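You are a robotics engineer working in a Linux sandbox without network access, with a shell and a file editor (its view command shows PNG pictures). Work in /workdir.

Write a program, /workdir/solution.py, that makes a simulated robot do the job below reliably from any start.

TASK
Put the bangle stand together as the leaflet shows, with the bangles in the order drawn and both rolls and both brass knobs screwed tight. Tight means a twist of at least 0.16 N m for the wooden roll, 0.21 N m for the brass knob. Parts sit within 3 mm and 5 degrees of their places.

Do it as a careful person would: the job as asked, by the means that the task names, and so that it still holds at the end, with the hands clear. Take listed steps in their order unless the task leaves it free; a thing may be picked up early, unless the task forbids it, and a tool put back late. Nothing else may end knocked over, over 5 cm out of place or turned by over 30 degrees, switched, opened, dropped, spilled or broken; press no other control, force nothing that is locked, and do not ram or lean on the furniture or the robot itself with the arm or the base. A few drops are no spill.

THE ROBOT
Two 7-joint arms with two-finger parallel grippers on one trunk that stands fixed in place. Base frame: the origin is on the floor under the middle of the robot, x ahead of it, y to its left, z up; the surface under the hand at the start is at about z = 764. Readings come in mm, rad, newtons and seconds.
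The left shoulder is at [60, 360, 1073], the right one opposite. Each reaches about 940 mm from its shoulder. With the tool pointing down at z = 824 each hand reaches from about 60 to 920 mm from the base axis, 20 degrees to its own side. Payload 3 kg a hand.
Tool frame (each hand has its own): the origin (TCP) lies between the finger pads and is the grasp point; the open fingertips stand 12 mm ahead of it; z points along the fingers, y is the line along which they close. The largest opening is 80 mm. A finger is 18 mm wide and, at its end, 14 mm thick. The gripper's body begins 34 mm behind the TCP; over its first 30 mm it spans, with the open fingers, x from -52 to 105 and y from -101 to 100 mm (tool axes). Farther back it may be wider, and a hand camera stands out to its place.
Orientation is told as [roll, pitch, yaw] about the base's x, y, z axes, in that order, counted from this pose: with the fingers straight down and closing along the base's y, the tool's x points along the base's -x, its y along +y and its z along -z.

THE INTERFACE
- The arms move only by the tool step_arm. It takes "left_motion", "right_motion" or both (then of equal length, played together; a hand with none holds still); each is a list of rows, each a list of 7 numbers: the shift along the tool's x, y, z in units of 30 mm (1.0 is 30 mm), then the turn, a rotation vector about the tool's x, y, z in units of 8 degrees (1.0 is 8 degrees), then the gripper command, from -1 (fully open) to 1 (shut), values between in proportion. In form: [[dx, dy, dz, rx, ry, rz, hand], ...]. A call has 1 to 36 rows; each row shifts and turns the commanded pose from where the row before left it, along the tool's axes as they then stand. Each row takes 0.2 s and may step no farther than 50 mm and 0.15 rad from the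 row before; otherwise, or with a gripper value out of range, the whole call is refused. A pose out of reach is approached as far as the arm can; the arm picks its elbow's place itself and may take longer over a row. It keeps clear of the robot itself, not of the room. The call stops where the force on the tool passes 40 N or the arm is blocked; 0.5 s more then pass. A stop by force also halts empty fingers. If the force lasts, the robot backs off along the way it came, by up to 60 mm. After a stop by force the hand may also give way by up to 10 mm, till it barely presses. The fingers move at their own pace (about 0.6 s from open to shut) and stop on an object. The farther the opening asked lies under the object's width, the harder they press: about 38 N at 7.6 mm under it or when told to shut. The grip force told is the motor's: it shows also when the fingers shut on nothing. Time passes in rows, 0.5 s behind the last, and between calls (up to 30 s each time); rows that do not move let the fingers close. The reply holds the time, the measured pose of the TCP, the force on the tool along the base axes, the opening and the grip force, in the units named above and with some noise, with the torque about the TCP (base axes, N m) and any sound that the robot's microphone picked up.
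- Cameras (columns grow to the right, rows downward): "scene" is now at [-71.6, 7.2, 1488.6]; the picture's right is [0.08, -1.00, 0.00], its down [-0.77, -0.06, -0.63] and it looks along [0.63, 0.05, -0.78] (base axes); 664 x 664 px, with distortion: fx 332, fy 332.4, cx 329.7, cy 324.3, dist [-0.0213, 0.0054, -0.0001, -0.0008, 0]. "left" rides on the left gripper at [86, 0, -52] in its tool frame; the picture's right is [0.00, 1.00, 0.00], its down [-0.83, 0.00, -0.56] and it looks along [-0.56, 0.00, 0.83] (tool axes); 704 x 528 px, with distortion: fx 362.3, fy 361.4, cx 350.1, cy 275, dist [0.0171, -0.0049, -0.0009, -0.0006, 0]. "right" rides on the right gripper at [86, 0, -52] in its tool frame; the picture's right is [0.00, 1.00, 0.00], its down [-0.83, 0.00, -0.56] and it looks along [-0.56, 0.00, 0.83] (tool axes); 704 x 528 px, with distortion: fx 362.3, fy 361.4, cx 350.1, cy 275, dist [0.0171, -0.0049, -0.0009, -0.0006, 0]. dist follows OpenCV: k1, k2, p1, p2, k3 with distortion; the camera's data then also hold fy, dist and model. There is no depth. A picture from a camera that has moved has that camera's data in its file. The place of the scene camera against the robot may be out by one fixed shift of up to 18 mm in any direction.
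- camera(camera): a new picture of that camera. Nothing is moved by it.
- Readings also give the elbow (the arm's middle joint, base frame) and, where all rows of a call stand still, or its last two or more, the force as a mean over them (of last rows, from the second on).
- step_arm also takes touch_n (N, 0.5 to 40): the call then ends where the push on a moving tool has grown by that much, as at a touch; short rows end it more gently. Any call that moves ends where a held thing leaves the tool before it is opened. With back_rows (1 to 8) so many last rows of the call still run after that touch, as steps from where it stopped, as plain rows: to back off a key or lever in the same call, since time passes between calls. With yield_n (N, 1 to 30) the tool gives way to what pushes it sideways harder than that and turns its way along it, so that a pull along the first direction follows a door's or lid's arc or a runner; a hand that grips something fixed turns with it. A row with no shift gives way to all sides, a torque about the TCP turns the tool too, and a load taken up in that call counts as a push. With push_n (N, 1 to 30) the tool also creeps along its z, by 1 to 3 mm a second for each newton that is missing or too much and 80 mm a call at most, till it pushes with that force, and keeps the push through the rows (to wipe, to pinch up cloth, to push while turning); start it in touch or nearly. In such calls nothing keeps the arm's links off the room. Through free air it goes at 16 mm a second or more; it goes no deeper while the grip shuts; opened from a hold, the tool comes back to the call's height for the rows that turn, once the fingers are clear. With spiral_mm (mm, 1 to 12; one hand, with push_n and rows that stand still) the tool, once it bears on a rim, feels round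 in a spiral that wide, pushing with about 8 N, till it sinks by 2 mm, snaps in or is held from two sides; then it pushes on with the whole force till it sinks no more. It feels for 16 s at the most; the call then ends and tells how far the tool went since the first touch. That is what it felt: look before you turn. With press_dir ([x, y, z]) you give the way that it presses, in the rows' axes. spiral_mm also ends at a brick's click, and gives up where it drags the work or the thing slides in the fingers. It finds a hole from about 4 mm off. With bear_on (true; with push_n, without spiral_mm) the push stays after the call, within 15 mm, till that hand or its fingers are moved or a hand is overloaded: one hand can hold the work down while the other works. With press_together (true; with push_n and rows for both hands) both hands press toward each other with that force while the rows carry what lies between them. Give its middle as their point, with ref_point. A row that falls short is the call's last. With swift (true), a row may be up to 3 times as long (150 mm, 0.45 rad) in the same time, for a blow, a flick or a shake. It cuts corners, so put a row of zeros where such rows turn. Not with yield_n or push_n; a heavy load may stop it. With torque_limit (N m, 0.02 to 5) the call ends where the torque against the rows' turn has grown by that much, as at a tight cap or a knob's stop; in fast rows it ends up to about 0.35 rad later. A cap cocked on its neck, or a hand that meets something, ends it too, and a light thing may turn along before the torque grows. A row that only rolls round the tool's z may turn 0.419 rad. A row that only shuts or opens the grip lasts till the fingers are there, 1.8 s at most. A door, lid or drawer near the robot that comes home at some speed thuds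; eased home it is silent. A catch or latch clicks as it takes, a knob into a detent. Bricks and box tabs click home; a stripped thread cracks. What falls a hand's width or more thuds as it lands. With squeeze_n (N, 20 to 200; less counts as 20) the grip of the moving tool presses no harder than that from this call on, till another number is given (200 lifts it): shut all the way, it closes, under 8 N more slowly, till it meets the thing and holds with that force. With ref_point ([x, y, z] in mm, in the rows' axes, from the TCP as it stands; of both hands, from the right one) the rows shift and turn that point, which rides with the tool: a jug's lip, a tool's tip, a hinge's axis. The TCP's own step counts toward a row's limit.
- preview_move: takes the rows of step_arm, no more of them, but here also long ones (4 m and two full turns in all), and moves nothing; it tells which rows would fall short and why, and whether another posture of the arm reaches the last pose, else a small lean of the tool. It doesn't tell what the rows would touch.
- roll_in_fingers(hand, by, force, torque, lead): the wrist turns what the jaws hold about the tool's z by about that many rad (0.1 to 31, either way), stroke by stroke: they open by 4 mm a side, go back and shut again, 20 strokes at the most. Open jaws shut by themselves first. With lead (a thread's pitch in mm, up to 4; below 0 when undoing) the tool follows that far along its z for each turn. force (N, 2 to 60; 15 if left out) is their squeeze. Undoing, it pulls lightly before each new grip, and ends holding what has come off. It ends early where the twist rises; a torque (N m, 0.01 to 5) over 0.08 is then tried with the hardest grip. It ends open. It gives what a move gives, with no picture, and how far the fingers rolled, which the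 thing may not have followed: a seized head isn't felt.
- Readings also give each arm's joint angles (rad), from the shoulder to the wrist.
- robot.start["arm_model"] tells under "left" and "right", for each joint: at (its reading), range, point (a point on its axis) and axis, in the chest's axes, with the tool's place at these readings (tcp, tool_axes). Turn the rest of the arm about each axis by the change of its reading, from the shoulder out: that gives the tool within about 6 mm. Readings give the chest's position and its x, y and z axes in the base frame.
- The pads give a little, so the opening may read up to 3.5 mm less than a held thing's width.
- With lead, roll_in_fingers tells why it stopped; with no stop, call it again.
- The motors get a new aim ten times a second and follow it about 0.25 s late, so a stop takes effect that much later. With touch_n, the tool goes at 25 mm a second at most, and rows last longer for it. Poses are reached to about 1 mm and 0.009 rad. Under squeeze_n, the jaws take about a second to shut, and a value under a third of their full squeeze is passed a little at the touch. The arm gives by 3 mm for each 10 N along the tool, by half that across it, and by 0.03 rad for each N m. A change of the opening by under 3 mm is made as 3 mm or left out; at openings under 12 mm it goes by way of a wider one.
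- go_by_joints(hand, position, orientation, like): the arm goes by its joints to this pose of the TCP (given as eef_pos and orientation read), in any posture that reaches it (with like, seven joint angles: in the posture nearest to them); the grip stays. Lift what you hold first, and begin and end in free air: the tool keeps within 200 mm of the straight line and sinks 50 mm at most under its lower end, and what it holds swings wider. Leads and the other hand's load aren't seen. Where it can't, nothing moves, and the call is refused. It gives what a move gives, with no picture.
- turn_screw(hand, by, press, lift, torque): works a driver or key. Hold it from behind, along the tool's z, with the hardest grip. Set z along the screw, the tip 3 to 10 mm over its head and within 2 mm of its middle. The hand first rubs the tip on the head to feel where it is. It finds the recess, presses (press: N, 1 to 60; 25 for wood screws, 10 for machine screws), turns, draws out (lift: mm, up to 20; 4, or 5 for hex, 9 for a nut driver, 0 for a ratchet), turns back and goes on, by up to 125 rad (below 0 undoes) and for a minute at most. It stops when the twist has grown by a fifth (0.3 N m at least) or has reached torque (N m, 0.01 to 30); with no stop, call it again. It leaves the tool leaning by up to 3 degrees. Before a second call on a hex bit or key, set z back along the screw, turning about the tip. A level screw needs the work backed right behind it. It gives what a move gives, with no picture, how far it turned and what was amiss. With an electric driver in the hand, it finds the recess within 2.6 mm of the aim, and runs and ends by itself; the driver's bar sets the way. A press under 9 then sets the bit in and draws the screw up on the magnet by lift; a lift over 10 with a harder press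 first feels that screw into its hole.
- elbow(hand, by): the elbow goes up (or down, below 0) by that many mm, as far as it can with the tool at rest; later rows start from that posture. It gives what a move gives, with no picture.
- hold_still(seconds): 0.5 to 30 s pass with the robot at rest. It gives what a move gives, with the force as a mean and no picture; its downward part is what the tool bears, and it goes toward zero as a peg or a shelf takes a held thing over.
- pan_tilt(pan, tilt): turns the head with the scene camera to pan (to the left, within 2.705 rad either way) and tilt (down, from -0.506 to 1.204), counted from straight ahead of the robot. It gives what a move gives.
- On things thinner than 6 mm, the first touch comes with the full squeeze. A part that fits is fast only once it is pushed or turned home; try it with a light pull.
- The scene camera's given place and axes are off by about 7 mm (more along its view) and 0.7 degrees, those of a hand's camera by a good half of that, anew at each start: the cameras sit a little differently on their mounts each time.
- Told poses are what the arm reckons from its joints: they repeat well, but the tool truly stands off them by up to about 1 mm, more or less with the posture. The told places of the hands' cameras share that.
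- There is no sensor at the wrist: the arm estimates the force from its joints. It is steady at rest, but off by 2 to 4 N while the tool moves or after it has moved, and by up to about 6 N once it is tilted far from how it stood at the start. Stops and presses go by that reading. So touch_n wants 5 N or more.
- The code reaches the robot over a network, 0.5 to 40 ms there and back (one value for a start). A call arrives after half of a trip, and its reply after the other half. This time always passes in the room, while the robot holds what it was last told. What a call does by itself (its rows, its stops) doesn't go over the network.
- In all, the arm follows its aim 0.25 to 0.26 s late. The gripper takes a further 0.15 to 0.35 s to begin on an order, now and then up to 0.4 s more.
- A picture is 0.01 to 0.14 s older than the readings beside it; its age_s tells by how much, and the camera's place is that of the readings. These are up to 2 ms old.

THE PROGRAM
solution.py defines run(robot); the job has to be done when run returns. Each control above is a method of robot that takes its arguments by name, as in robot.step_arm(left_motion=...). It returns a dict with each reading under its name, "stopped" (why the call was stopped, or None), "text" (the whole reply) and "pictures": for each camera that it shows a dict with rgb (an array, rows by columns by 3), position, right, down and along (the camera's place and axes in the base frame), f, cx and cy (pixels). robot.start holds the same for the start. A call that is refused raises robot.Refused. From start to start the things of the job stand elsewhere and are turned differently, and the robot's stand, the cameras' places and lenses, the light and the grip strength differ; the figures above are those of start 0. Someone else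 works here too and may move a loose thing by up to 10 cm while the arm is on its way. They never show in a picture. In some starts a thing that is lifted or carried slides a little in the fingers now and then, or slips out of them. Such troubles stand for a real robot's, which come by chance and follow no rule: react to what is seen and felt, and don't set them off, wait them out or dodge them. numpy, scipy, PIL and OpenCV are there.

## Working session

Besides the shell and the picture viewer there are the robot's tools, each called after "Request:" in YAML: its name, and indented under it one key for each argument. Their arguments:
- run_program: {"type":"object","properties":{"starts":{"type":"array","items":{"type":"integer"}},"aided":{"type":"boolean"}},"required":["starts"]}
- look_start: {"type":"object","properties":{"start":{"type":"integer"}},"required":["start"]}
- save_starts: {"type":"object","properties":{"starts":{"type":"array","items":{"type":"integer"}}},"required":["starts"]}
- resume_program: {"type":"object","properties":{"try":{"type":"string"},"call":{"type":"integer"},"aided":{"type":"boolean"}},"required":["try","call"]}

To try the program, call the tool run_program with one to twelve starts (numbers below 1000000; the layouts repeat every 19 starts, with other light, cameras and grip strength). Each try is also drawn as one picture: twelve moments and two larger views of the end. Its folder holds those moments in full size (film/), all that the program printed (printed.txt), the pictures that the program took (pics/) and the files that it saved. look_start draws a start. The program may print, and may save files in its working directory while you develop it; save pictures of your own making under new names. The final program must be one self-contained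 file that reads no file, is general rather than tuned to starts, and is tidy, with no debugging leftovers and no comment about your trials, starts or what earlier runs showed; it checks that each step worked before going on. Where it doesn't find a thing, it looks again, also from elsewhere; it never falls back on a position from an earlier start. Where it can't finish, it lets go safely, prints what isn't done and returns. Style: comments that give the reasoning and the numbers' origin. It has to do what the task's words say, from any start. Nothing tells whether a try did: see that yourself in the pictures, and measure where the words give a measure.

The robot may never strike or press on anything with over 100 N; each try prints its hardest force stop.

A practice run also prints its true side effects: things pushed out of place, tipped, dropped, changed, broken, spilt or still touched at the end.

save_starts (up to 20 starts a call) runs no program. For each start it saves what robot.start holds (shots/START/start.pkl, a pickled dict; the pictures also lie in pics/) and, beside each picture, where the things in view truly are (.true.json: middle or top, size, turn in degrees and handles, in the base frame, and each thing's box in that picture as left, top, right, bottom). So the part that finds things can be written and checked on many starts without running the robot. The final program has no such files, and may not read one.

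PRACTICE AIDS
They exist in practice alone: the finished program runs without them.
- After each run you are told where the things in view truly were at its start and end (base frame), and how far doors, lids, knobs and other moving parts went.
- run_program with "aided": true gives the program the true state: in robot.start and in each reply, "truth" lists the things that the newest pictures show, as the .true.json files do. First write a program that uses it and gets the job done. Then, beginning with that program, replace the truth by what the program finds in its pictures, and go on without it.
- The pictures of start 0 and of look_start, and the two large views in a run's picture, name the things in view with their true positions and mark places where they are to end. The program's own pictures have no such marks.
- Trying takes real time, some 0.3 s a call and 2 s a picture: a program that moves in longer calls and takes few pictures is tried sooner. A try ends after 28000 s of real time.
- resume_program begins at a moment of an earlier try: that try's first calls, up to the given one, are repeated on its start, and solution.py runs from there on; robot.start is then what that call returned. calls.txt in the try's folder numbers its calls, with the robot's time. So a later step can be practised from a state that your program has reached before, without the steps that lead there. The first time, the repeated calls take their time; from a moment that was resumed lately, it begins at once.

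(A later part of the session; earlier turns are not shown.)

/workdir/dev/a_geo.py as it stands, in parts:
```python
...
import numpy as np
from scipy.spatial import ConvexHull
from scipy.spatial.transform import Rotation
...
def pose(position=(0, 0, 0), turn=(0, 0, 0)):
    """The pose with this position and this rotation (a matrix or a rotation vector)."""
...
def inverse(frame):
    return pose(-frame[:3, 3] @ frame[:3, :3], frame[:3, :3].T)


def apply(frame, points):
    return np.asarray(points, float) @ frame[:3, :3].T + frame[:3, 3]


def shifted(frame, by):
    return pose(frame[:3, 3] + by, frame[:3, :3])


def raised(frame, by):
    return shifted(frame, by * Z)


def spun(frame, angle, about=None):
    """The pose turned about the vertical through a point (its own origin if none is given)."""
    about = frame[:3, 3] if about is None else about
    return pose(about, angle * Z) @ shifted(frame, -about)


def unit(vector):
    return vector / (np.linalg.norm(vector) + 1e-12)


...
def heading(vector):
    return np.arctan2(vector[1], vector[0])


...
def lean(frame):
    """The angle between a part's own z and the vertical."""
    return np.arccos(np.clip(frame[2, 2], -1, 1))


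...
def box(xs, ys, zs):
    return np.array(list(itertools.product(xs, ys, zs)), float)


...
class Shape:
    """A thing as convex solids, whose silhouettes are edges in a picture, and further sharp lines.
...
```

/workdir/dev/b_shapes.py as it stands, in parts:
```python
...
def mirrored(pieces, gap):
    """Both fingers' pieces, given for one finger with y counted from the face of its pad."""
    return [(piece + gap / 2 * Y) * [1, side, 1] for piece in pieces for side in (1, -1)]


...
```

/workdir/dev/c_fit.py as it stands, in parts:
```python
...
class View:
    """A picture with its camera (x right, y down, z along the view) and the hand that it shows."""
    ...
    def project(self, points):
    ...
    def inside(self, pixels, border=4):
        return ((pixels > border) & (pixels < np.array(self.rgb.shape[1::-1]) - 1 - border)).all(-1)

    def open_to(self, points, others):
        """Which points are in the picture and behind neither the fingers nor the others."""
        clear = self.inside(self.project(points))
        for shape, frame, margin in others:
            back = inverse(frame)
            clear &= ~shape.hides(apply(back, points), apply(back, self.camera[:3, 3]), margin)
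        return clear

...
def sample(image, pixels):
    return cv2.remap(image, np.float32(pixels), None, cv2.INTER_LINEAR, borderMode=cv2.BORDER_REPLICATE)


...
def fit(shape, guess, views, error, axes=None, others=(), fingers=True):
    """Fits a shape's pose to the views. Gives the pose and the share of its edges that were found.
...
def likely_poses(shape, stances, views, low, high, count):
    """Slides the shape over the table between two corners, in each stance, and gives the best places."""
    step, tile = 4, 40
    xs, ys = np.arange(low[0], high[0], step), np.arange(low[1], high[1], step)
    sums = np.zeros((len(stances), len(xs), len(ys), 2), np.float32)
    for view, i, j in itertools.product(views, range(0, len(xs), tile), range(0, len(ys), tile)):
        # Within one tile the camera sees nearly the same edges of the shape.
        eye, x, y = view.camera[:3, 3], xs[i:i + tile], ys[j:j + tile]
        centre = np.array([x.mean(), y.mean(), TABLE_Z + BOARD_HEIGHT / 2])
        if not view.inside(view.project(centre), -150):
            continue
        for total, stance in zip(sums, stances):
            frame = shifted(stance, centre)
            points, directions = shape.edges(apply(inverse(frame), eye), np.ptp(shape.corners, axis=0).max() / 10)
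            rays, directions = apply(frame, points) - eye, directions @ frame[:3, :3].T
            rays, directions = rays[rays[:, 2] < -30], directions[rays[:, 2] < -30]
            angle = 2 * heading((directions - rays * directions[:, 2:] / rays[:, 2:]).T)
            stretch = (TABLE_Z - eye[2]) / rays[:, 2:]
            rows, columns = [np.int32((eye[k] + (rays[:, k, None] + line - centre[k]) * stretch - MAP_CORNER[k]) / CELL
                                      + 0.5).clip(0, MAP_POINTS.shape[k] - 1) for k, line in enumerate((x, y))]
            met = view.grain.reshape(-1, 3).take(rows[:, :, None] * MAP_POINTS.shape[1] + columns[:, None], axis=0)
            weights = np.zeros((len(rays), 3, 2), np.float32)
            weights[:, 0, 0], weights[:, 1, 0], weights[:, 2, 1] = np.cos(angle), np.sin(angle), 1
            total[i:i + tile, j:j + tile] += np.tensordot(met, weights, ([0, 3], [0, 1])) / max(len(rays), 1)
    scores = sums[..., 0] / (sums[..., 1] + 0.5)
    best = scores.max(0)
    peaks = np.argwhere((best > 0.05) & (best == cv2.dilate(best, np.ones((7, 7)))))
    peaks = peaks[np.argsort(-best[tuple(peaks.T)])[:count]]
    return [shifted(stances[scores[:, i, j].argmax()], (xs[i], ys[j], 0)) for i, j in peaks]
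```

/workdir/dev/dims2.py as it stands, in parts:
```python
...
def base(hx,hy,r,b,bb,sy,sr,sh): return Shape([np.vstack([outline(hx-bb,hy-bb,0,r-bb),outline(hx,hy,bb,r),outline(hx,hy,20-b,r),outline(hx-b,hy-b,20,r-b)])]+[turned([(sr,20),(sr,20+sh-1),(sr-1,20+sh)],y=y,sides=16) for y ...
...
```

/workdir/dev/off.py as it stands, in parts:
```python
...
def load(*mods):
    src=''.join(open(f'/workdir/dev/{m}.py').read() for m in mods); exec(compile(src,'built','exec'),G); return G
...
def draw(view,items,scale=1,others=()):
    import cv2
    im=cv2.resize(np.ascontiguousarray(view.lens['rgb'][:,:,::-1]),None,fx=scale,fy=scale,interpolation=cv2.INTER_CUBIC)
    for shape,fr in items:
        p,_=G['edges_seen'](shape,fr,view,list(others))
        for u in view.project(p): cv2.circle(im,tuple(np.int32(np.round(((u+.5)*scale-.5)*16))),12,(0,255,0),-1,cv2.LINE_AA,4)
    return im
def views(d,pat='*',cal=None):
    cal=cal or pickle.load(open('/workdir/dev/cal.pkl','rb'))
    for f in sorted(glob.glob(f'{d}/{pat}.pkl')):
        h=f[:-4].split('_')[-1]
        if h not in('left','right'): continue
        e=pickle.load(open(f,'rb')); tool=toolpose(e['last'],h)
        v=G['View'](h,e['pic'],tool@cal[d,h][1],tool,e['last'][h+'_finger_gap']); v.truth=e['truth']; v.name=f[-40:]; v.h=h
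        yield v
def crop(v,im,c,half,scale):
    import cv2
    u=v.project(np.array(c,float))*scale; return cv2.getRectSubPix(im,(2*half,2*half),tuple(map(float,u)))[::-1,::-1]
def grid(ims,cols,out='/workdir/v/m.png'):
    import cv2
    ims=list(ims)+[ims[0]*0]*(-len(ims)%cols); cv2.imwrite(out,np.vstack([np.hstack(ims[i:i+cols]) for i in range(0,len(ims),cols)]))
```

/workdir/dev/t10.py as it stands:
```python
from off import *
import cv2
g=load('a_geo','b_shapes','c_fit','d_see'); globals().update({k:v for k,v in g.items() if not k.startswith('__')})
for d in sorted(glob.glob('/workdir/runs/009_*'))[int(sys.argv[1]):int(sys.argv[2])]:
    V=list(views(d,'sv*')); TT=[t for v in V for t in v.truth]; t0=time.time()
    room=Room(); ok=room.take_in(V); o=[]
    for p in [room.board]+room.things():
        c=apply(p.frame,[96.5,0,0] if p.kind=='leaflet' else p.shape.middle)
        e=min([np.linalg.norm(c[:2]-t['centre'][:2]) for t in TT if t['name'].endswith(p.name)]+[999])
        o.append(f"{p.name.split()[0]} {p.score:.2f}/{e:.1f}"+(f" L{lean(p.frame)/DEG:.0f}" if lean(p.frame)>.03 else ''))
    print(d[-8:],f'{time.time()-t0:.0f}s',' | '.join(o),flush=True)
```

View /workdir/v/m.png

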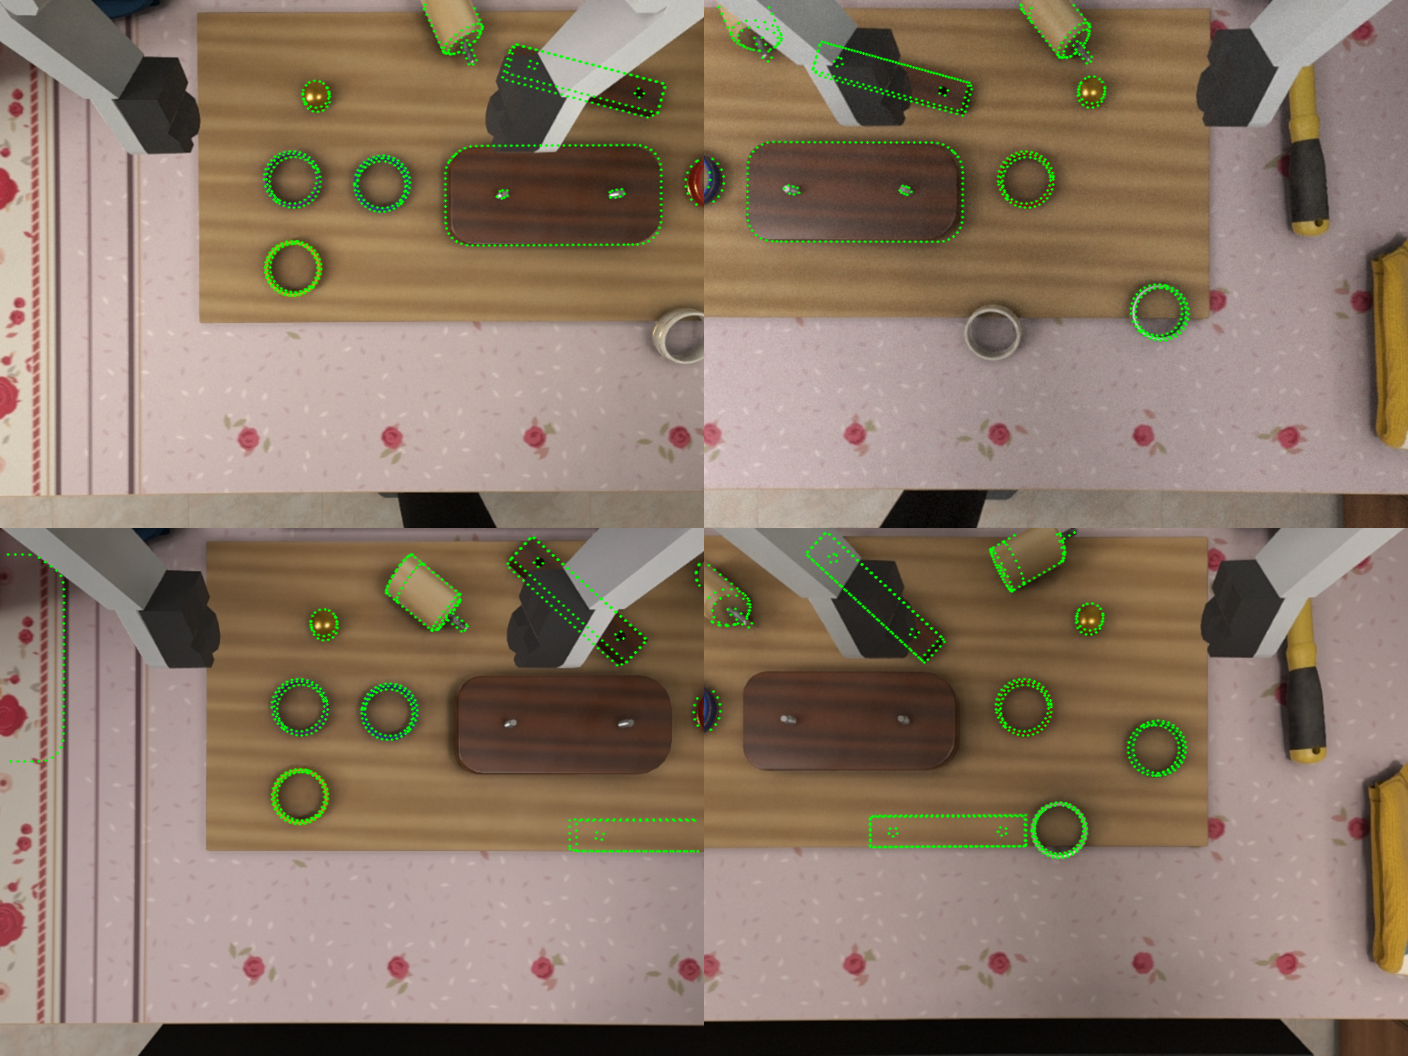

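```bash
cd /workdir/dev; cat > d_see.py <<'E'


# ---------------------------------------------------------------- what is on the table

def yaws(start, stop, step, stance=np.eye(4)):
    return [pose(turn=angle * DEG * Z) @ stance for angle in np.arange(start, stop, step)]


def on_its_side(radius, middle):
    return pose(radius * Z, 90 * DEG * Y) @ pose(-middle * Z)


# For each kind: the ways it can rest, and how many places the search proposes.
STANCES = {
    'board': (yaws(-12, 12, 1), 3),
    'leaflet': (yaws(-20, 21, 2), 25),
    'base': (yaws(-90, 90, 6), 8),
    'bar': (yaws(-90, 90, 6), 20),
    'bangle': ([np.eye(4)], 16),
    'knob': ([np.eye(4)], 16),
    'roll': ([np.eye(4)] + yaws(0, 360, 10, on_its_side(ROLL_RADIUS, ROLL_BODY / 2)), 50),
}
KIT = {'bar': 1, 'bangle': 6, 'knob': 2, 'roll': 2}

# Hues (see View.tone) less that of the kit's board, which cancels light and colour cast, and their spreads.
HUES = {
    'base': ((0.02, -0.28), (0.35, 0.2)), 'bar': ((0.06, -0.26), (0.4, 0.22)),
    'roll': ((-0.08, -0.04), (0.15, 0.2)), 'knob': ((0.06, 0.92), (0.25, 0.45)),
    'red bangle': ((1.2, -0.2), (0.7, 0.4)), 'blue bangle': ((-0.65, -1.2), (0.45, 0.55)),
    'yellow bangle': ((0.03, 1.5), (0.35, 1.0)), 'white bangle': ((-0.23, -0.33), (0.2, 0.2)),
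    'green bangle': ((-1.0, 0.15), (0.6, 0.6)), 'purple bangle': ((0.4, -1.4), (0.4, 0.6)),
}
# True things show 0.45 to 0.85 of their edges, chance likenesses of the right hue less than 0.35.
SEEN = 0.38


class Part:
    def __init__(self, kind, frame):
        self.kind, self.name, self.frame, self.shape = kind, kind, frame, SHAPES[kind]

    @property
    def middle(self):
        return apply(self.frame, self.shape.solids[0].mean(0))

    @property
    def cloud(self):
        return apply(self.frame, self.shape.skin)

    @property
    def occluder(self):
        return self.shape, self.frame, 1.0

    def covers(self, points, margin=0):
        """Which points lie over or under the box round the thing."""
        local = apply(inverse(self.frame), points)
        return (np.abs(local - self.shape.middle) < (self.shape.high - self.shape.low) / 2 + margin)[..., :2].all(-1)

    def overlaps(self, others):
        return any(np.linalg.norm(self.cloud[:, :2] - other.middle[:2], axis=1).min() < 6
                   or np.linalg.norm(self.middle[:2] - other.middle[:2]) < 20 for other in others)


class Room:
    """What is known of the table: the board, the leaflet, the stand so far, loose parts and clutter."""

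    def __init__(self):
        self.board = self.leaflet = self.base = None
        self.built, self.loose = [], []
        self.clutter = np.zeros((0, 3))
        self.board_hue = {}

    def things(self, without=None):
        return [part for part in (self.leaflet, self.base, *self.built, *self.loose) if part and part is not without]

    def ground(self, points, margin=0):
        """The height of the table, the board or the base under each point."""
        heights = np.full(np.shape(points)[:-1], float(TABLE_Z))
        for part, thickness in ((self.board, BOARD_HEIGHT), (self.base, BASE_HEIGHT)):
            if part:
                heights += thickness * part.covers(points, margin)
        return heights

    def move_stand(self, frame):
        change = frame @ inverse(self.base.frame)
        for part in (self.base, *self.built):
            part.frame = change @ part.frame

    def occluders(self, part):
        return [other.occluder for other in self.things(part) if np.linalg.norm(other.middle - part.middle) < 170]

    def name_by_hue(self, part, views):
        """Names the part after the hue that it shows most, and gives that hue's share."""
        core = apply(part.frame, part.shape.core)
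        pixels = [view.project(core[view.open_to(core, [(view.fingers, view.tool, 2)])]) for view in views]
        hues = [sample(view.tone, shown[None])[0, :, 1:] - self.board_hue[view.hand]
                for view, shown in zip(views, pixels) if len(shown)]
        if not hues:
            return 0
        shares = {name: (np.linalg.norm((np.vstack(hues) - hue) / spread, axis=1) < 1).mean()
                  for name, (hue, spread) in HUES.items() if name.endswith(part.kind)}
        # Every bangle is white where it gleams, so any colour outweighs white.
        part.name = max(shares, key=lambda name: shares[name] * (0.25 if 'white' in name else 1))
        return shares[part.name] * (2 if part.kind == 'bangle' else 1)

    def rested(self, part):
        """The part's pose when it lies level on what is under its middle."""
        axis, middle = part.frame[:3, 2], part.middle
        level = np.sign(axis[2]) * Z if abs(axis[2]) > 0.7 else unit(axis * [1, 1, 0])
        frame = pose(middle, np.arccos(min(axis @ level, 1)) * unit(np.cross(axis, level))) @ shifted(part.frame, -middle)
        return raised(frame, self.ground(middle) - apply(frame, part.shape.corners)[:, 2].min())

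    def refine(self, part, views, shift, turn, propped=True):
        """Fits a loose part as lying level or, if that is clearly better, as propped on something."""
        others = self.occluders(part)
        frame, score = fit(part.shape, self.rested(part), views, (shift, shift, 0.7, 0.3, 0.3, turn), others=others)
        if propped:
            for guess in (raised(frame, 3), part.frame):
                tilted, better = fit(part.shape, guess, views, (shift, shift, 4, 7, 7, turn), others=others)
                if better > score + 0.06:
                    frame, score = tilted, better - 0.06
        part.frame = frame
        return score

    def search(self, kind, views, low, high):
        """The things of one kind between two corners of the table, the best seen first."""
        stances, count = STANCES[kind]
        plain, found = kind in ('board', 'leaflet'), []
        for guess in likely_poses(SHAPES[kind], stances, views, low, high, count):
            # A lying part's two ends look much alike from afar, and so do its neighbouring yaws.
            for angle in (0, np.pi) if lean(guess) > 1 else (0,):
                part = Part(kind, raised(guess, TABLE_Z if plain else self.ground(guess[:3, 3])))
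                part.frame = spun(part.frame, angle, part.middle)
                if plain:
                    part.frame, score = fit(part.shape, part.frame, views, (7, 7, 0.7, 0.3, 0.3, 1.5))
                elif part.overlaps(self.loose) or self.name_by_hue(part, views) < 0.2:
                    continue
                else:
                    over_edge = np.ptp(self.ground(part.cloud)) > 0 and kind in KIT
                    score = self.refine(part, views, 4, 5, over_edge) * (self.name_by_hue(part, views) > 0.35)
                # A few straight edges at the border of a picture prove little.
                shown = np.any([view.inside(view.project(part.cloud[::10])) for view in views], 0).mean()
                found.append((score * min(1, shown / (0.4 if plain else 0.9)), part))
        best = []
        for score, part in sorted(found, key=lambda each: -each[0]):
            part.score = score
            twin = kind == 'bangle' and any(part.name == other.name for other in best)
            if score > SEEN and not twin and not part.overlaps(best + self.loose):
                best.append(part)
        return best

    def take_in(self, views):
        """Finds everything anew in views that cover the table. Tells whether board and base are there."""
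        boards = self.search('board', views, (380, -350), (950, 350))
        if not boards:
            return False
        self.board, self.loose = boards[0], []
        for hand in {view.hand for view in views} - set(self.board_hue):
            tones = [sample(view.tone, pixels[None])[0, view.inside(pixels)] for view in views
                     for pixels in [view.project(self.board.cloud[::50])] if view.hand == hand]
            self.board_hue[hand] = np.median(np.vstack(tones), 0)[1:]
        centre = self.board.middle[:2]
        low, high = np.maximum(centre - (380, 520), MAP_CORNER), centre + (350, 520)
        self.leaflet, *_ = self.search('leaflet', views, centre + (120, -300), centre + (400, 300)) + [self.leaflet]

        known, self.base, self.built = (self.base, self.built), None, []
        bases = self.search('base', views, low, high)
        self.base, self.built = known
        if not bases:
            return False
        # The base looks the same after half a turn; it has not been turned that far.
        self.base = self.base or Part('base', pose())
        self.move_stand(spun(bases[0].frame, np.pi * (bases[0].frame[:3, 1] @ self.base.frame[:3, 1] < 0)))
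        for kind, count in KIT.items():
            count -= sum(part.kind == kind for part in self.built)
            if count:
                self.loose += self.search(kind, views, low, high)[:count + 5 * (kind == 'roll')]
        return True
E
sed -i 's/{p.score:.2f}/{getattr(p,"score",0):.2f}/' t10.py
export OMP_NUM_THREADS=1 OPENBLAS_NUM_THREADS=1; python3 t10.py 0 4 > /tmp/a & python3 t10.py 4 8 > /tmp/b; wait; cat /tmp/a /tmp/b
```

```text
start100 27s board 0.83/0.3 | leaflet 0.59/0.7 | base 0.00/0.3 | bar 0.78/0.4 | white 0.83/0.1 | purple 0.70/0.5 | red 0.69/0.2 | blue 0.69/0.5 | green 0.68/0.8 | yellow 0.60/0.5 | knob 0.72/0.4 | knob 0.67/0.4 | roll 0.52/0.6 L90 | roll 0.48/0.5 L90
start101 24s board 0.57/0.7 | leaflet 0.51/3.2 | base 0.00/1.2 | bar 0.63/3.6 L13 | white 0.72/1.1 | red 0.68/0.9 | green 0.64/1.1 | yellow 0.54/1.3 | blue 0.54/3.4 | purple 0.49/3.5 | knob 0.66/0.7 | knob 0.50/3.0 | roll 0.53/2.1 L90
start103 29s board 0.75/0.5 | leaflet 0.69/1.1 | base 0.00/0.8 | bar 0.77/0.8 | red 0.73/1.1 | white 0.72/0.6 | purple 0.69/1.0 | blue 0.68/0.8 | yellow 0.65/0.4 | green 0.61/3.4 | knob 0.66/1.2 | knob 0.57/0.6 | roll 0.53/0.2 L90 | roll 0.52/0.4 L90
start110 24s board 0.80/0.1 | leaflet 0.53/0.4 | base 0.00/0.2 | bar 0.65/0.4 | green 0.69/0.3 | red 0.69/0.6 | purple 0.66/0.8 | white 0.64/0.4 | blue 0.63/0.2 | yellow 0.53/0.4 | knob 0.69/0.4 | knob 0.64/0.4 | roll 0.50/0.6 L90 | roll 0.46/0.6 L90
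_start95 25s board 0.84/0.2 | leaflet 0.59/0.3 | base 0.00/0.2 | bar 0.70/0.2 | blue 0.72/0.5 | red 0.70/0.3 | purple 0.69/0.3 | green 0.68/0.5 | yellow 0.60/1.0 | white 0.55/0.8 | knob 0.71/0.4 | knob 0.65/0.2 | roll 0.53/0.4 L90
_start96 25s board 0.73/0.5 | leaflet 0.50/2.2 | base 0.00/0.6 | bar 0.64/0.5 | red 0.70/1.0 | white 0.69/1.0 | blue 0.68/0.2 | purple 0.67/0.6 | green 0.59/0.9 | yellow 0.56/0.5 | knob 0.69/0.4 | knob 0.57/1.4 | roll 0.47/0.5 L90 | roll 0.44/2.2 L90
_start97 27s board 0.76/0.3 | leaflet 0.56/1.0 | base 0.00/0.5 | bar 0.69/0.5 | blue 0.71/0.3 | red 0.70/0.5 | purple 0.70/0.5 | green 0.67/1.2 | yellow 0.61/0.4 | white 0.60/0.4 L13 | knob 0.64/0.3 | knob 0.62/0.5 | roll 0.50/0.7 L90 | roll 0.47/0.7 L90
_start98 24s board 0.86/0.5 | leaflet 0.60/0.3 | base 0.00/0.1 | bar 0.81/0.1 | blue 0.72/0.2 | red 0.71/0.3 | white 0.69/0.6 | purple 0.68/0.6 | green 0.62/1.6 | yellow 0.61/0.7 | knob 0.72/0.2 | knob 0.66/0.1 | roll 0.58/0.2 | roll 0.57/1.0 L90
```

```bash
cd /workdir/dev; cat > t11.py <<'E'
from off import *
import cv2
g=load('a_geo','b_shapes','c_fit','d_see'); globals().update({k:v for k,v in g.items() if not k.startswith('__')})
ims=[]
for s,c,yaw in((95,(750,-106),186),(101,(774,26),-41),(101,(693,-5),116)):
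    d=f'/workdir/runs/009_start{s}'
    V=list(views(d,'sv*'))
    T=pose([*c,794],Z*yaw*DEG)@pose(turn=Y*np.pi/2)@pose(-44.5*Z)
    F,sc=fit(SHAPES['roll'],T,V,[3,3,.7,.3,.3,5]); print(s,sc,(F-T)[:3,3].round(1),heading(F[:,2])/DEG,[round(fit(SHAPES['roll'],F,[v],[1.5,1.5,.7,.3,.3,1])[1],2) for v in V])
    for v in V[2:]:
        ims.append(crop(v,draw(v,[],3),[*c,794],170,3)); ims.append(crop(v,draw(v,[(SHAPES['roll'],F)],3),[*c,794],170,3))
grid(ims,4)
E
python3 t11.py
```

```text
95 0.47541529693383755 [-0.8  4.7  0. ] -168.12427932993373 [0, np.float64(0.46), np.float64(0.61), np.float64(0.47)]
101 0.5289221736740076 [ 1.9 -0.3 -0.1] -40.7619154012008 [0, 0, np.float64(0.61), np.float64(0.63)]
101 0.3969418233883436 [ 2.2  0.1 -0.5] 116.02778966287217 [np.float64(0.51), np.float64(0.51), np.float64(0.49), np.float64(0.56)]
```

View /workdir/v/m.png

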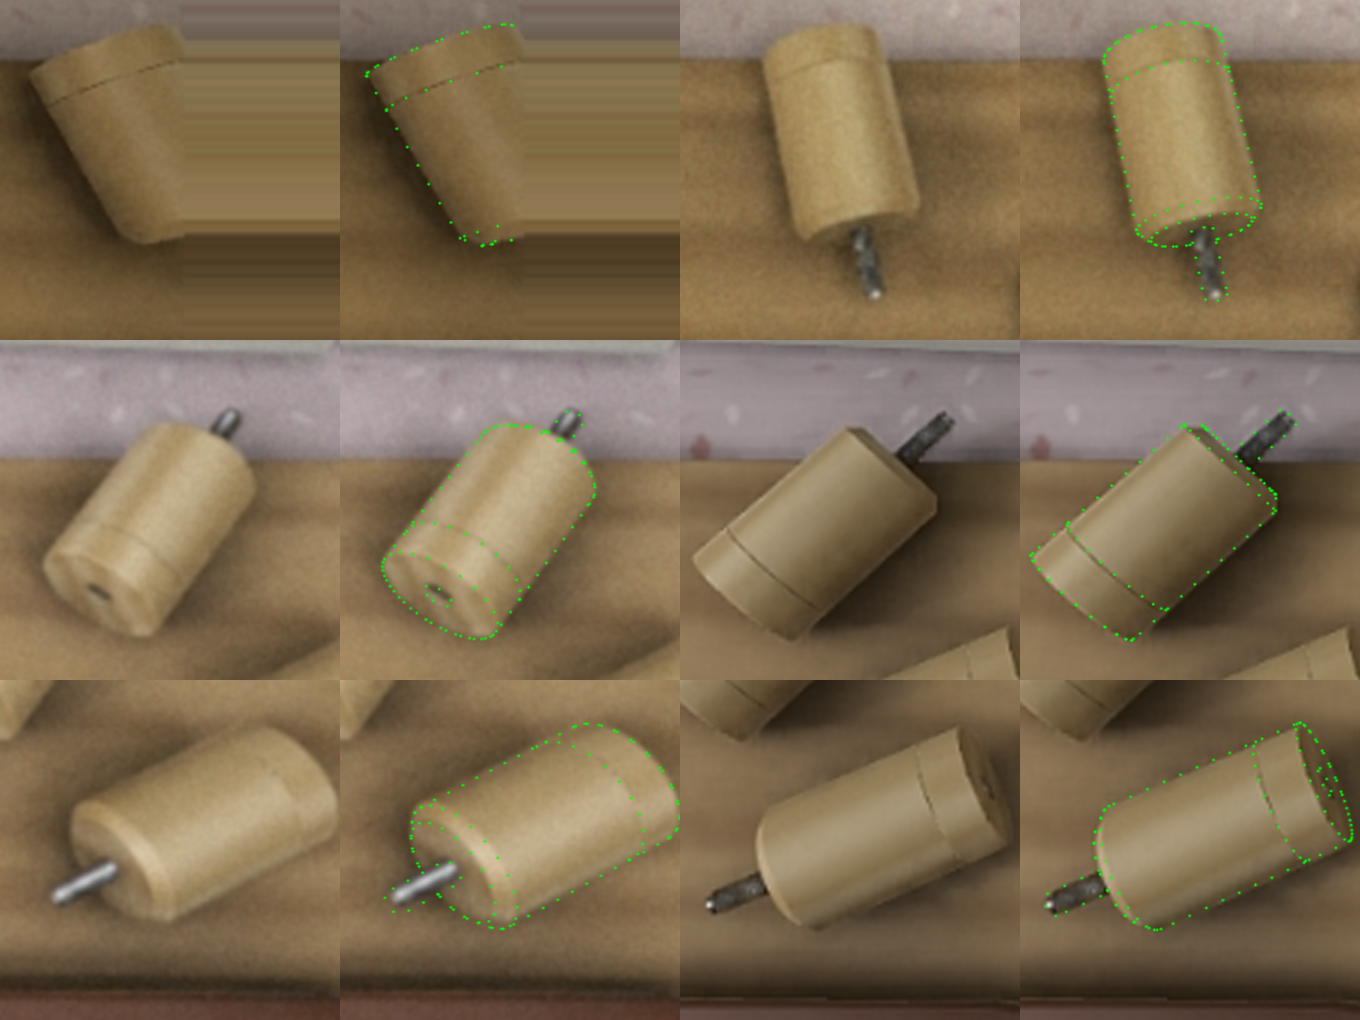

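```bash
cd /workdir/dev; python3 - <<'E'
s=open('c_fit.py').read()
a=s.index("    best = scores.max(0)\n")
s=s[:a]+'''    peaks = np.argwhere((scores > 0.05) & (scores == maximum_filter(scores, (3, 7, 7))))
    peaks = peaks[np.argsort(-scores[tuple(peaks.T)])[:count]]
    return [shifted(stances[k], (xs[i], ys[j], 0)) for k, i, j in peaks]


def true_mount(view):
    """The camera's pose on the hand, from where it sees the fingers. Gives it with the fit's score."""
    shape = Shape([], mirrored(FINGER_EDGES, view.gap))
    # The camera may sit up to 7 mm and 0.6 degrees off its drawing.
    frame, _ = max((fit(shape, view.tool @ pose(offset), [view], (2, 2, 2, 0.3, 0.3, 0.3), view.tool, fingers=False)
                    for offset in box(*[(-4, 0, 4)] * 3)), key=lambda result: result[1])
    frame, score = fit(shape, pose(frame[:3, 3], view.tool[:3, :3]), [view], (3, 3, 3, 0.3, 0.3, 0.3), view.tool,
                       fingers=False)
    return inverse(frame) @ view.camera, score
'''
open('c_fit.py','w').write(s)
s=open('a_geo.py').read()
s=s.replace("from scipy.spatial import ConvexHull","from scipy.ndimage import maximum_filter\nfrom scipy.spatial import ConvexHull")
open('a_geo.py','w').write(s)
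E
cat > t12.py <<'E'
from off import *
g=load('a_geo','b_shapes','c_fit','d_see'); globals().update({k:v for k,v in g.items() if not k.startswith('__')})
cal=pickle.load(open('cal.pkl','rb')); E=[]; out={}
print(CAMERA_MOUNT.round(3))
for d in sorted(glob.glob('/workdir/runs/009_*')):
    for v in views(d,'sv*'):
        Mt=inverse(v.tool)@v.camera; v.camera=v.tool@CAMERA_MOUNT; t0=time.time()
        M,s=true_mount(v); out[d,v.h]=(None,M)
        e=np.r_[[apply(M@inverse(Mt),p)-p for p in np.array([(0,0,0),(0,0,90.),(-120,0,280)])]].ravel(); E.append(e); print(v.name[-22:-4],round(s,2),e.round(1),round(time.time()-t0,1))
print(np.mean(E,0).round(2),np.std(E,0).round(2)); pickle.dump(out,open('calf.pkl','wb'))
E
python3 t12.py
```

```text
[[  0.     -0.827  -0.563  86.4  ]
 [  1.      0.      0.      0.   ]
 [  0.     -0.563   0.827 -52.4  ]
 [  0.      0.      0.      1.   ]]
_start100/sv0_left 0.85 [ 0.3 -0.4 -0.2  0.1  0.2 -0.2 -0.2  2.5 -0.4] 2.7
start100/sv0_right 0.89 [ 0.1 -0.4  0.5  0.3  0.1  0.5  0.6  1.4  0.6] 2.1
_start100/sv1_left 0.81 [ 0.3 -0.4 -0.1  0.1  0.2 -0.1 -0.3  2.4 -0.4] 2.1
start100/sv1_right 0.71 [ 0.2 -0.4  0.5  0.3  0.1  0.5  0.4  1.5  0.6] 2.4
_start101/sv0_left 0.84 [-0.8 -0.2  0.  -0.7 -0.2  0.  -0.3 -0.1  0.2] 2.4
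start101/sv0_right 0.87 [-0.2 -0.2 -0.2 -0.  -0.1 -0.2  0.4  0.3  0.1] 2.3
_start101/sv1_left 0.78 [-0.9 -0.2 -0.  -0.8 -0.2 -0.  -0.6 -0.2  0.1] 2.1
start101/sv1_right 0.76 [-0.2 -0.2 -0.3 -0.1 -0.  -0.3  0.2  0.3 -0.1] 2.4
_start103/sv0_left 0.85 [-0.2  0.2  0.8  0.2 -0.1  0.8  1.  -0.8  1.4] 2.5
start103/sv0_right 0.87 [-0.3  0.6 -0.2 -0.1  0.2 -0.2  0.3 -0.8  0.1] 2.2
_start103/sv1_left 0.77 [-0.2  0.2  0.8  0.1 -0.1  0.8  0.9 -0.8  1.3] 2.5
start103/sv1_right 0.78 [-0.3  0.6 -0.2 -0.2  0.2 -0.2  0.1 -0.8  0. ] 2.4
_start110/sv0_left 0.8 [ 0.  -0.7  0.2  0.5 -0.5  0.2  1.5 -0.   0.9] 2.3
start110/sv0_right 0.89 [-0.1  0.1  0.  -0.1  0.1  0.  -0.   0.1  0.1] 2.0
_start110/sv1_left 0.78 [ 0.  -0.7  0.2  0.3 -0.5  0.2  1.  -0.2  0.7] 2.0
start110/sv1_right 0.77 [-0.   0.1  0.   0.   0.1  0.   0.1  0.1  0.1] 1.9
9_start95/sv0_left 0.86 [-0.1 -0.2  0.3  0.4 -0.2  0.3  1.4 -0.2  0.9] 2.1
_start95/sv0_right 0.83 [0.5 0.  0.5 1.  0.1 0.5 2.1 0.7 1.2] 2.5
9_start95/sv1_left 0.79 [-0.1 -0.2  0.3  0.3 -0.2  0.3  1.2 -0.3  0.8] 2.1
_start95/sv1_right 0.73 [0.6 0.  0.5 1.1 0.1 0.5 2.2 0.8 1.1] 1.9
9_start96/sv0_left 0.87 [-0.1  0.  -0.3  0.1 -0.1 -0.3  0.7 -0.8  0.1] 2.0
_start96/sv0_right 0.89 [0.  0.3 0.5 0.  0.3 0.5 0.  0.4 0.5] 2.1
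9_start96/sv1_left 0.85 [-0.1  0.  -0.3  0.1 -0.1 -0.3  0.5 -1.  -0. ] 1.9
_start96/sv1_right 0.8 [ 0.1  0.3  0.5  0.1  0.3  0.5 -0.   0.4  0.4] 2.3
9_start97/sv0_left 0.84 [ 0.1 -0.5  0.4 -0.2 -0.1  0.4 -0.7  1.3  0.1] 2.4
_start97/sv0_right 0.87 [ 0.4 -0.2 -0.   0.5 -0.3 -0.   0.8 -0.6  0.1] 2.4
9_start97/sv1_left 0.8 [ 0.  -0.5  0.4 -0.3 -0.1  0.4 -1.1  1.2 -0.1] 2.4
_start97/sv1_right 0.78 [ 0.5 -0.2 -0.1  0.6 -0.3 -0.1  0.8 -0.5  0.1] 2.4
9_start98/sv0_left 0.86 [-0.4  0.3 -0.5 -0.   0.4 -0.5  0.8  0.7  0. ] 2.2
_start98/sv0_right 0.85 [ 0.3 -0.1  0.4  0.8 -0.3  0.4  1.8 -1.2  1.1] 1.9
9_start98/sv1_left 0.82 [-0.4  0.3 -0.5 -0.1  0.4 -0.5  0.6  0.6 -0. ] 1.9
_start98/sv1_right 0.75 [ 0.3 -0.1  0.4  0.8 -0.3  0.4  1.9 -1.2  1.1] 2.0
[-0.03 -0.07  0.14  0.16 -0.03  0.14  0.57  0.15  0.4 ] [0.34 0.32 0.35 0.41 0.24 0.35 0.8  0.95 0.5 ]
```

```bash
cd /workdir/dev; python3 - <<'E'
s=open('d_see.py').read()
a=s.index("            # A lying part's two ends"); b=s.index("        best = []\n")
s=s[:a]+'''            part = Part(kind, raised(guess, TABLE_Z if plain else self.ground(guess[:3, 3])))
            if plain:
                part.frame, score = fit(part.shape, part.frame, views, (7, 7, 0.7, 0.3, 0.3, 1.5))
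            elif part.overlaps(self.loose) or self.name_by_hue(part, views) < 0.2:
                continue
            else:
                score = self.refine(part, views, 4, 6) * (self.name_by_hue(part, views) > 0.35)
            # A few straight edges at the border of a picture prove little.
            shown = np.any([view.inside(view.project(part.cloud[::10])) for view in views], 0).mean()
            found.append((score * min(1, shown / (0.4 if plain else 0.9)), part))
'''+s[b:]
s=s.replace("def refine(self, part, views, shift, turn, propped=True):","def refine(self, part, views, shift, turn):")
s=s.replace("        if propped:\n","        if part.kind in KIT and score > 0.25:\n")
s=s.replace("(yaws(-12, 12, 1), 3)","(yaws(-12, 12, 1), 4)").replace("(yaws(-20, 21, 2), 25)","(yaws(-20, 21, 2), 40)").replace("(yaws(-90, 90, 6), 8)","(yaws(-90, 90, 6), 12)").replace("(yaws(-90, 90, 6), 20)","(yaws(-90, 90, 6), 30)").replace("ROLL_BODY / 2)), 50)","ROLL_BODY / 2)), 200)")
open('d_see.py','w').write(s)
E
sed -i "s/views(d,'sv\*'))/views(d,'sv*',pickle.load(open('calf.pkl','rb'))))/" t10.py
export OMP_NUM_THREADS=1 OPENBLAS_NUM_THREADS=1; python3 t10.py 0 4 > /tmp/a & python3 t10.py 4 8 > /tmp/b; wait; cat /tmp/a /tmp/b
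```

```text
start100 36s board 0.66/2.0 | leaflet 0.56/3.0 | base 0.00/3.0 | bar 0.58/2.6 | white 0.79/1.5 | green 0.68/2.1 | blue 0.67/1.9 | red 0.67/1.6 | purple 0.66/2.8 | yellow 0.60/1.7 | knob 0.71/2.1 | knob 0.66/2.8 L6 | roll 0.45/2.8 L90
start101 25s board 0.57/0.6 | leaflet 0.52/3.4 | base 0.00/0.4 | bar 0.61/3.9 L14 | white 0.72/1.0 L2 | red 0.68/0.8 | green 0.65/1.4 L4 | yellow 0.55/0.7 | blue 0.54/3.9 L3 | purple 0.52/3.9 L4 | knob 0.74/1.4 L2 | knob 0.54/4.4 L4 | roll 0.50/2.0 L90 | roll 0.39/1.0 L90
start103 27s board 0.70/1.1 | leaflet 0.68/1.6 | base 0.00/1.7 | bar 0.74/1.6 | white 0.73/1.6 | red 0.72/1.6 | purple 0.67/0.8 | blue 0.67/1.4 | yellow 0.63/1.1 | green 0.61/4.4 | knob 0.68/1.7 | knob 0.54/1.9 L5 | roll 0.53/1.2 L90 | roll 0.48/1.9 L90
start110 30s board 0.68/0.8 | leaflet 0.52/1.0 | base 0.00/0.8 | bar 0.53/0.3 | red 0.70/0.5 | green 0.67/0.6 | purple 0.66/1.3 | blue 0.62/1.2 | white 0.59/0.5 | yellow 0.59/1.6 L6 | knob 0.71/0.4 L5 | knob 0.70/1.2 L6 | roll 0.45/1.4 L90 | roll 0.40/0.7 L90
_start95 31s board 0.76/2.1 | leaflet 0.58/2.0 | base 0.00/2.3 | bar 0.62/2.4 | blue 0.73/1.6 | red 0.70/2.1 | purple 0.70/1.2 | green 0.69/2.1 | yellow 0.59/2.2 | white 0.56/3.0 | knob 0.73/1.4 L4 | knob 0.71/2.1 L5 | roll 0.52/1.2 L90 | roll 0.45/2.7 L90
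_start96 30s board 0.59/1.7 | leaflet 0.50/0.9 | base 0.00/303.7 | bar 0.59/1.3 | white 0.70/1.1 | red 0.69/1.1 | purple 0.64/0.3 | green 0.63/1.5 L3 | blue 0.63/0.8 | yellow 0.58/3.7 L10 | knob 0.71/2.1 L3 | knob 0.68/1.6 | roll 0.43/1.1 L90 | roll 0.42/1.5 L90
_start97 28s board 0.70/0.3 | leaflet 0.59/1.5 | base 0.00/0.5 | bar 0.61/1.0 | red 0.70/0.6 | blue 0.69/1.4 | green 0.68/2.1 | purple 0.66/1.7 | yellow 0.62/1.6 | white 0.51/0.6 L7 | knob 0.71/0.8 L7 | knob 0.68/1.7 L7 | roll 0.47/1.0 L90 | roll 0.47/1.8 L90
_start98 34s board 0.76/1.8 | leaflet 0.58/0.5 | base 0.00/1.2 | bar 0.76/1.1 | blue 0.72/0.8 | white 0.70/3.0 | red 0.69/2.1 | purple 0.68/1.5 | yellow 0.63/1.2 L4 | green 0.60/4.6 | knob 0.76/0.8 L5 | knob 0.71/2.8 L7 | roll 0.56/1.2 L90 | roll 0.53/2.1
```

```bash
cd /workdir/dev; python3 - <<'E'
s=open('d_see.py').read()
s=s.replace('''        self.board, self.loose = boards[0], []
''','''        self.board, self.loose = boards[0], []
        for view in views:
            # The views disagree by a millimetre or two; the board's edges bring them together.
            seen, score = fit(self.board.shape, self.board.frame, [view], (2, 2, 1, 0.15, 0.15, 0.2))
            if score > SEEN:
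                view.camera = self.board.frame @ inverse(seen) @ view.camera
''')
s=s.replace("        self.base, self.built = known\n","        self.base, self.built = known\n        print('bases',[(round(b.score,2),b.middle.round()) for b in bases])\n")
open('d_see.py','w').write(s)
E
export OMP_NUM_THREADS=1 OPENBLAS_NUM_THREADS=1; python3 t10.py 0 4 > /tmp/a & python3 t10.py 4 8 > /tmp/b; wait; cat /tmp/a /tmp/b | sed 's/np.float64//g; s/array//g'
```

```text
bases [((0.61), ([907.,  37., 774.])), ((0.56), ([647.,  25., 782.])), ((0.38), ([721., 610., 774.]))]
start100 27s board 0.66/2.0 | leaflet 0.60/1.7 | base 0.00/260.6 | bar 0.76/2.2 | white 0.78/1.5 | purple 0.70/2.9 | red 0.69/1.5 | blue 0.69/1.9 | green 0.67/2.2 | yellow 0.59/2.5 | knob 0.71/1.6 | knob 0.67/2.2 | roll 0.55/1.7 L90 | roll 0.42/2.0 L90
bases [((0.52), ([597.,  21., 782.]))]
start101 29s board 0.57/0.6 | leaflet 0.59/0.6 | base 0.00/1.8 | bar 0.74/0.2 | white 0.75/0.8 | green 0.71/1.2 | red 0.70/0.7 | purple 0.65/1.0 | blue 0.61/0.5 | yellow 0.56/0.1 | knob 0.74/0.8 | knob 0.67/0.1 L7 | roll 0.58/0.2 L90 | roll 0.46/0.2 L90
bases [((0.67), ([696., -79., 782.])), ((0.39), ([787., 506., 773.]))]
start103 27s board 0.70/1.1 | leaflet 0.69/1.2 | base 0.00/1.5 | bar 0.79/1.3 | white 0.73/1.6 | red 0.73/1.5 | purple 0.72/0.6 | blue 0.69/1.2 | yellow 0.66/1.2 | green 0.60/4.0 L5 | knob 0.68/1.4 | knob 0.59/1.8 | roll 0.55/1.7 L90 | roll 0.55/0.9 L90
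bases [((0.54), ([546., -27., 782.])), ((0.51), ([805.,  11., 774.]))]
start110 24s board 0.68/0.8 | leaflet 0.53/1.4 | base 0.00/0.7 | bar 0.71/0.8 | red 0.70/0.4 | green 0.69/0.8 | purple 0.66/1.3 | white 0.64/0.8 | blue 0.64/0.8 | yellow 0.52/2.6 L9 | knob 0.73/1.3 L7 | knob 0.70/0.1 L5 | roll 0.52/1.5 L90 | roll 0.45/0.3 L90
bases [((0.59), ([595.,  73., 783.])), ((0.46), ([854., 145., 774.])), ((0.38), ([671., 655., 774.]))]
_start95 26s board 0.76/2.1 | leaflet 0.58/2.4 | base 0.00/2.2 | bar 0.72/2.4 | blue 0.70/2.0 | red 0.68/2.1 | green 0.68/2.3 | purple 0.67/1.8 | yellow 0.57/2.6 | white 0.56/2.8 | knob 0.72/2.1 | knob 0.71/2.4 L6 | roll 0.53/1.9 L90 | roll 0.49/2.7 L90
bases [((0.61), ([806., 181., 774.])), ((0.59), ([546.,  24., 783.]))]
_start96 27s board 0.59/1.7 | leaflet 0.56/2.6 | base 0.00/303.2 | bar 0.67/2.4 | red 0.70/1.4 | white 0.69/1.8 | purple 0.67/3.0 | green 0.66/1.0 | blue 0.65/2.4 | yellow 0.59/0.5 L10 | knob 0.71/1.5 | knob 0.70/2.1 | roll 0.50/0.8 L90 | roll 0.49/2.8 L90
bases [((0.49), ([597., -27., 782.]))]
_start97 25s board 0.70/0.3 | leaflet 0.60/1.4 | base 0.00/0.3 | bar 0.67/0.8 | red 0.69/0.4 | blue 0.69/1.2 | green 0.69/1.8 | purple 0.68/1.7 | yellow 0.61/0.9 | white 0.59/0.8 L12 | knob 0.71/0.5 L7 | knob 0.71/1.2 L6 | roll 0.46/1.4 L90 | roll 0.46/1.0 L90
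bases [((0.58), ([546.,  22., 782.])), ((0.38), ([645., 612., 774.]))]
_start98 22s board 0.76/1.8 | leaflet 0.58/1.2 | base 0.00/1.2 | bar 0.79/1.4 | red 0.72/1.5 | blue 0.72/0.7 | white 0.69/2.8 | purple 0.68/0.9 | yellow 0.63/1.0 L5 | green 0.61/4.2 | knob 0.75/0.6 L5 | knob 0.71/2.3 L6 | roll 0.57/1.6 L90 | roll 0.56/1.7
```

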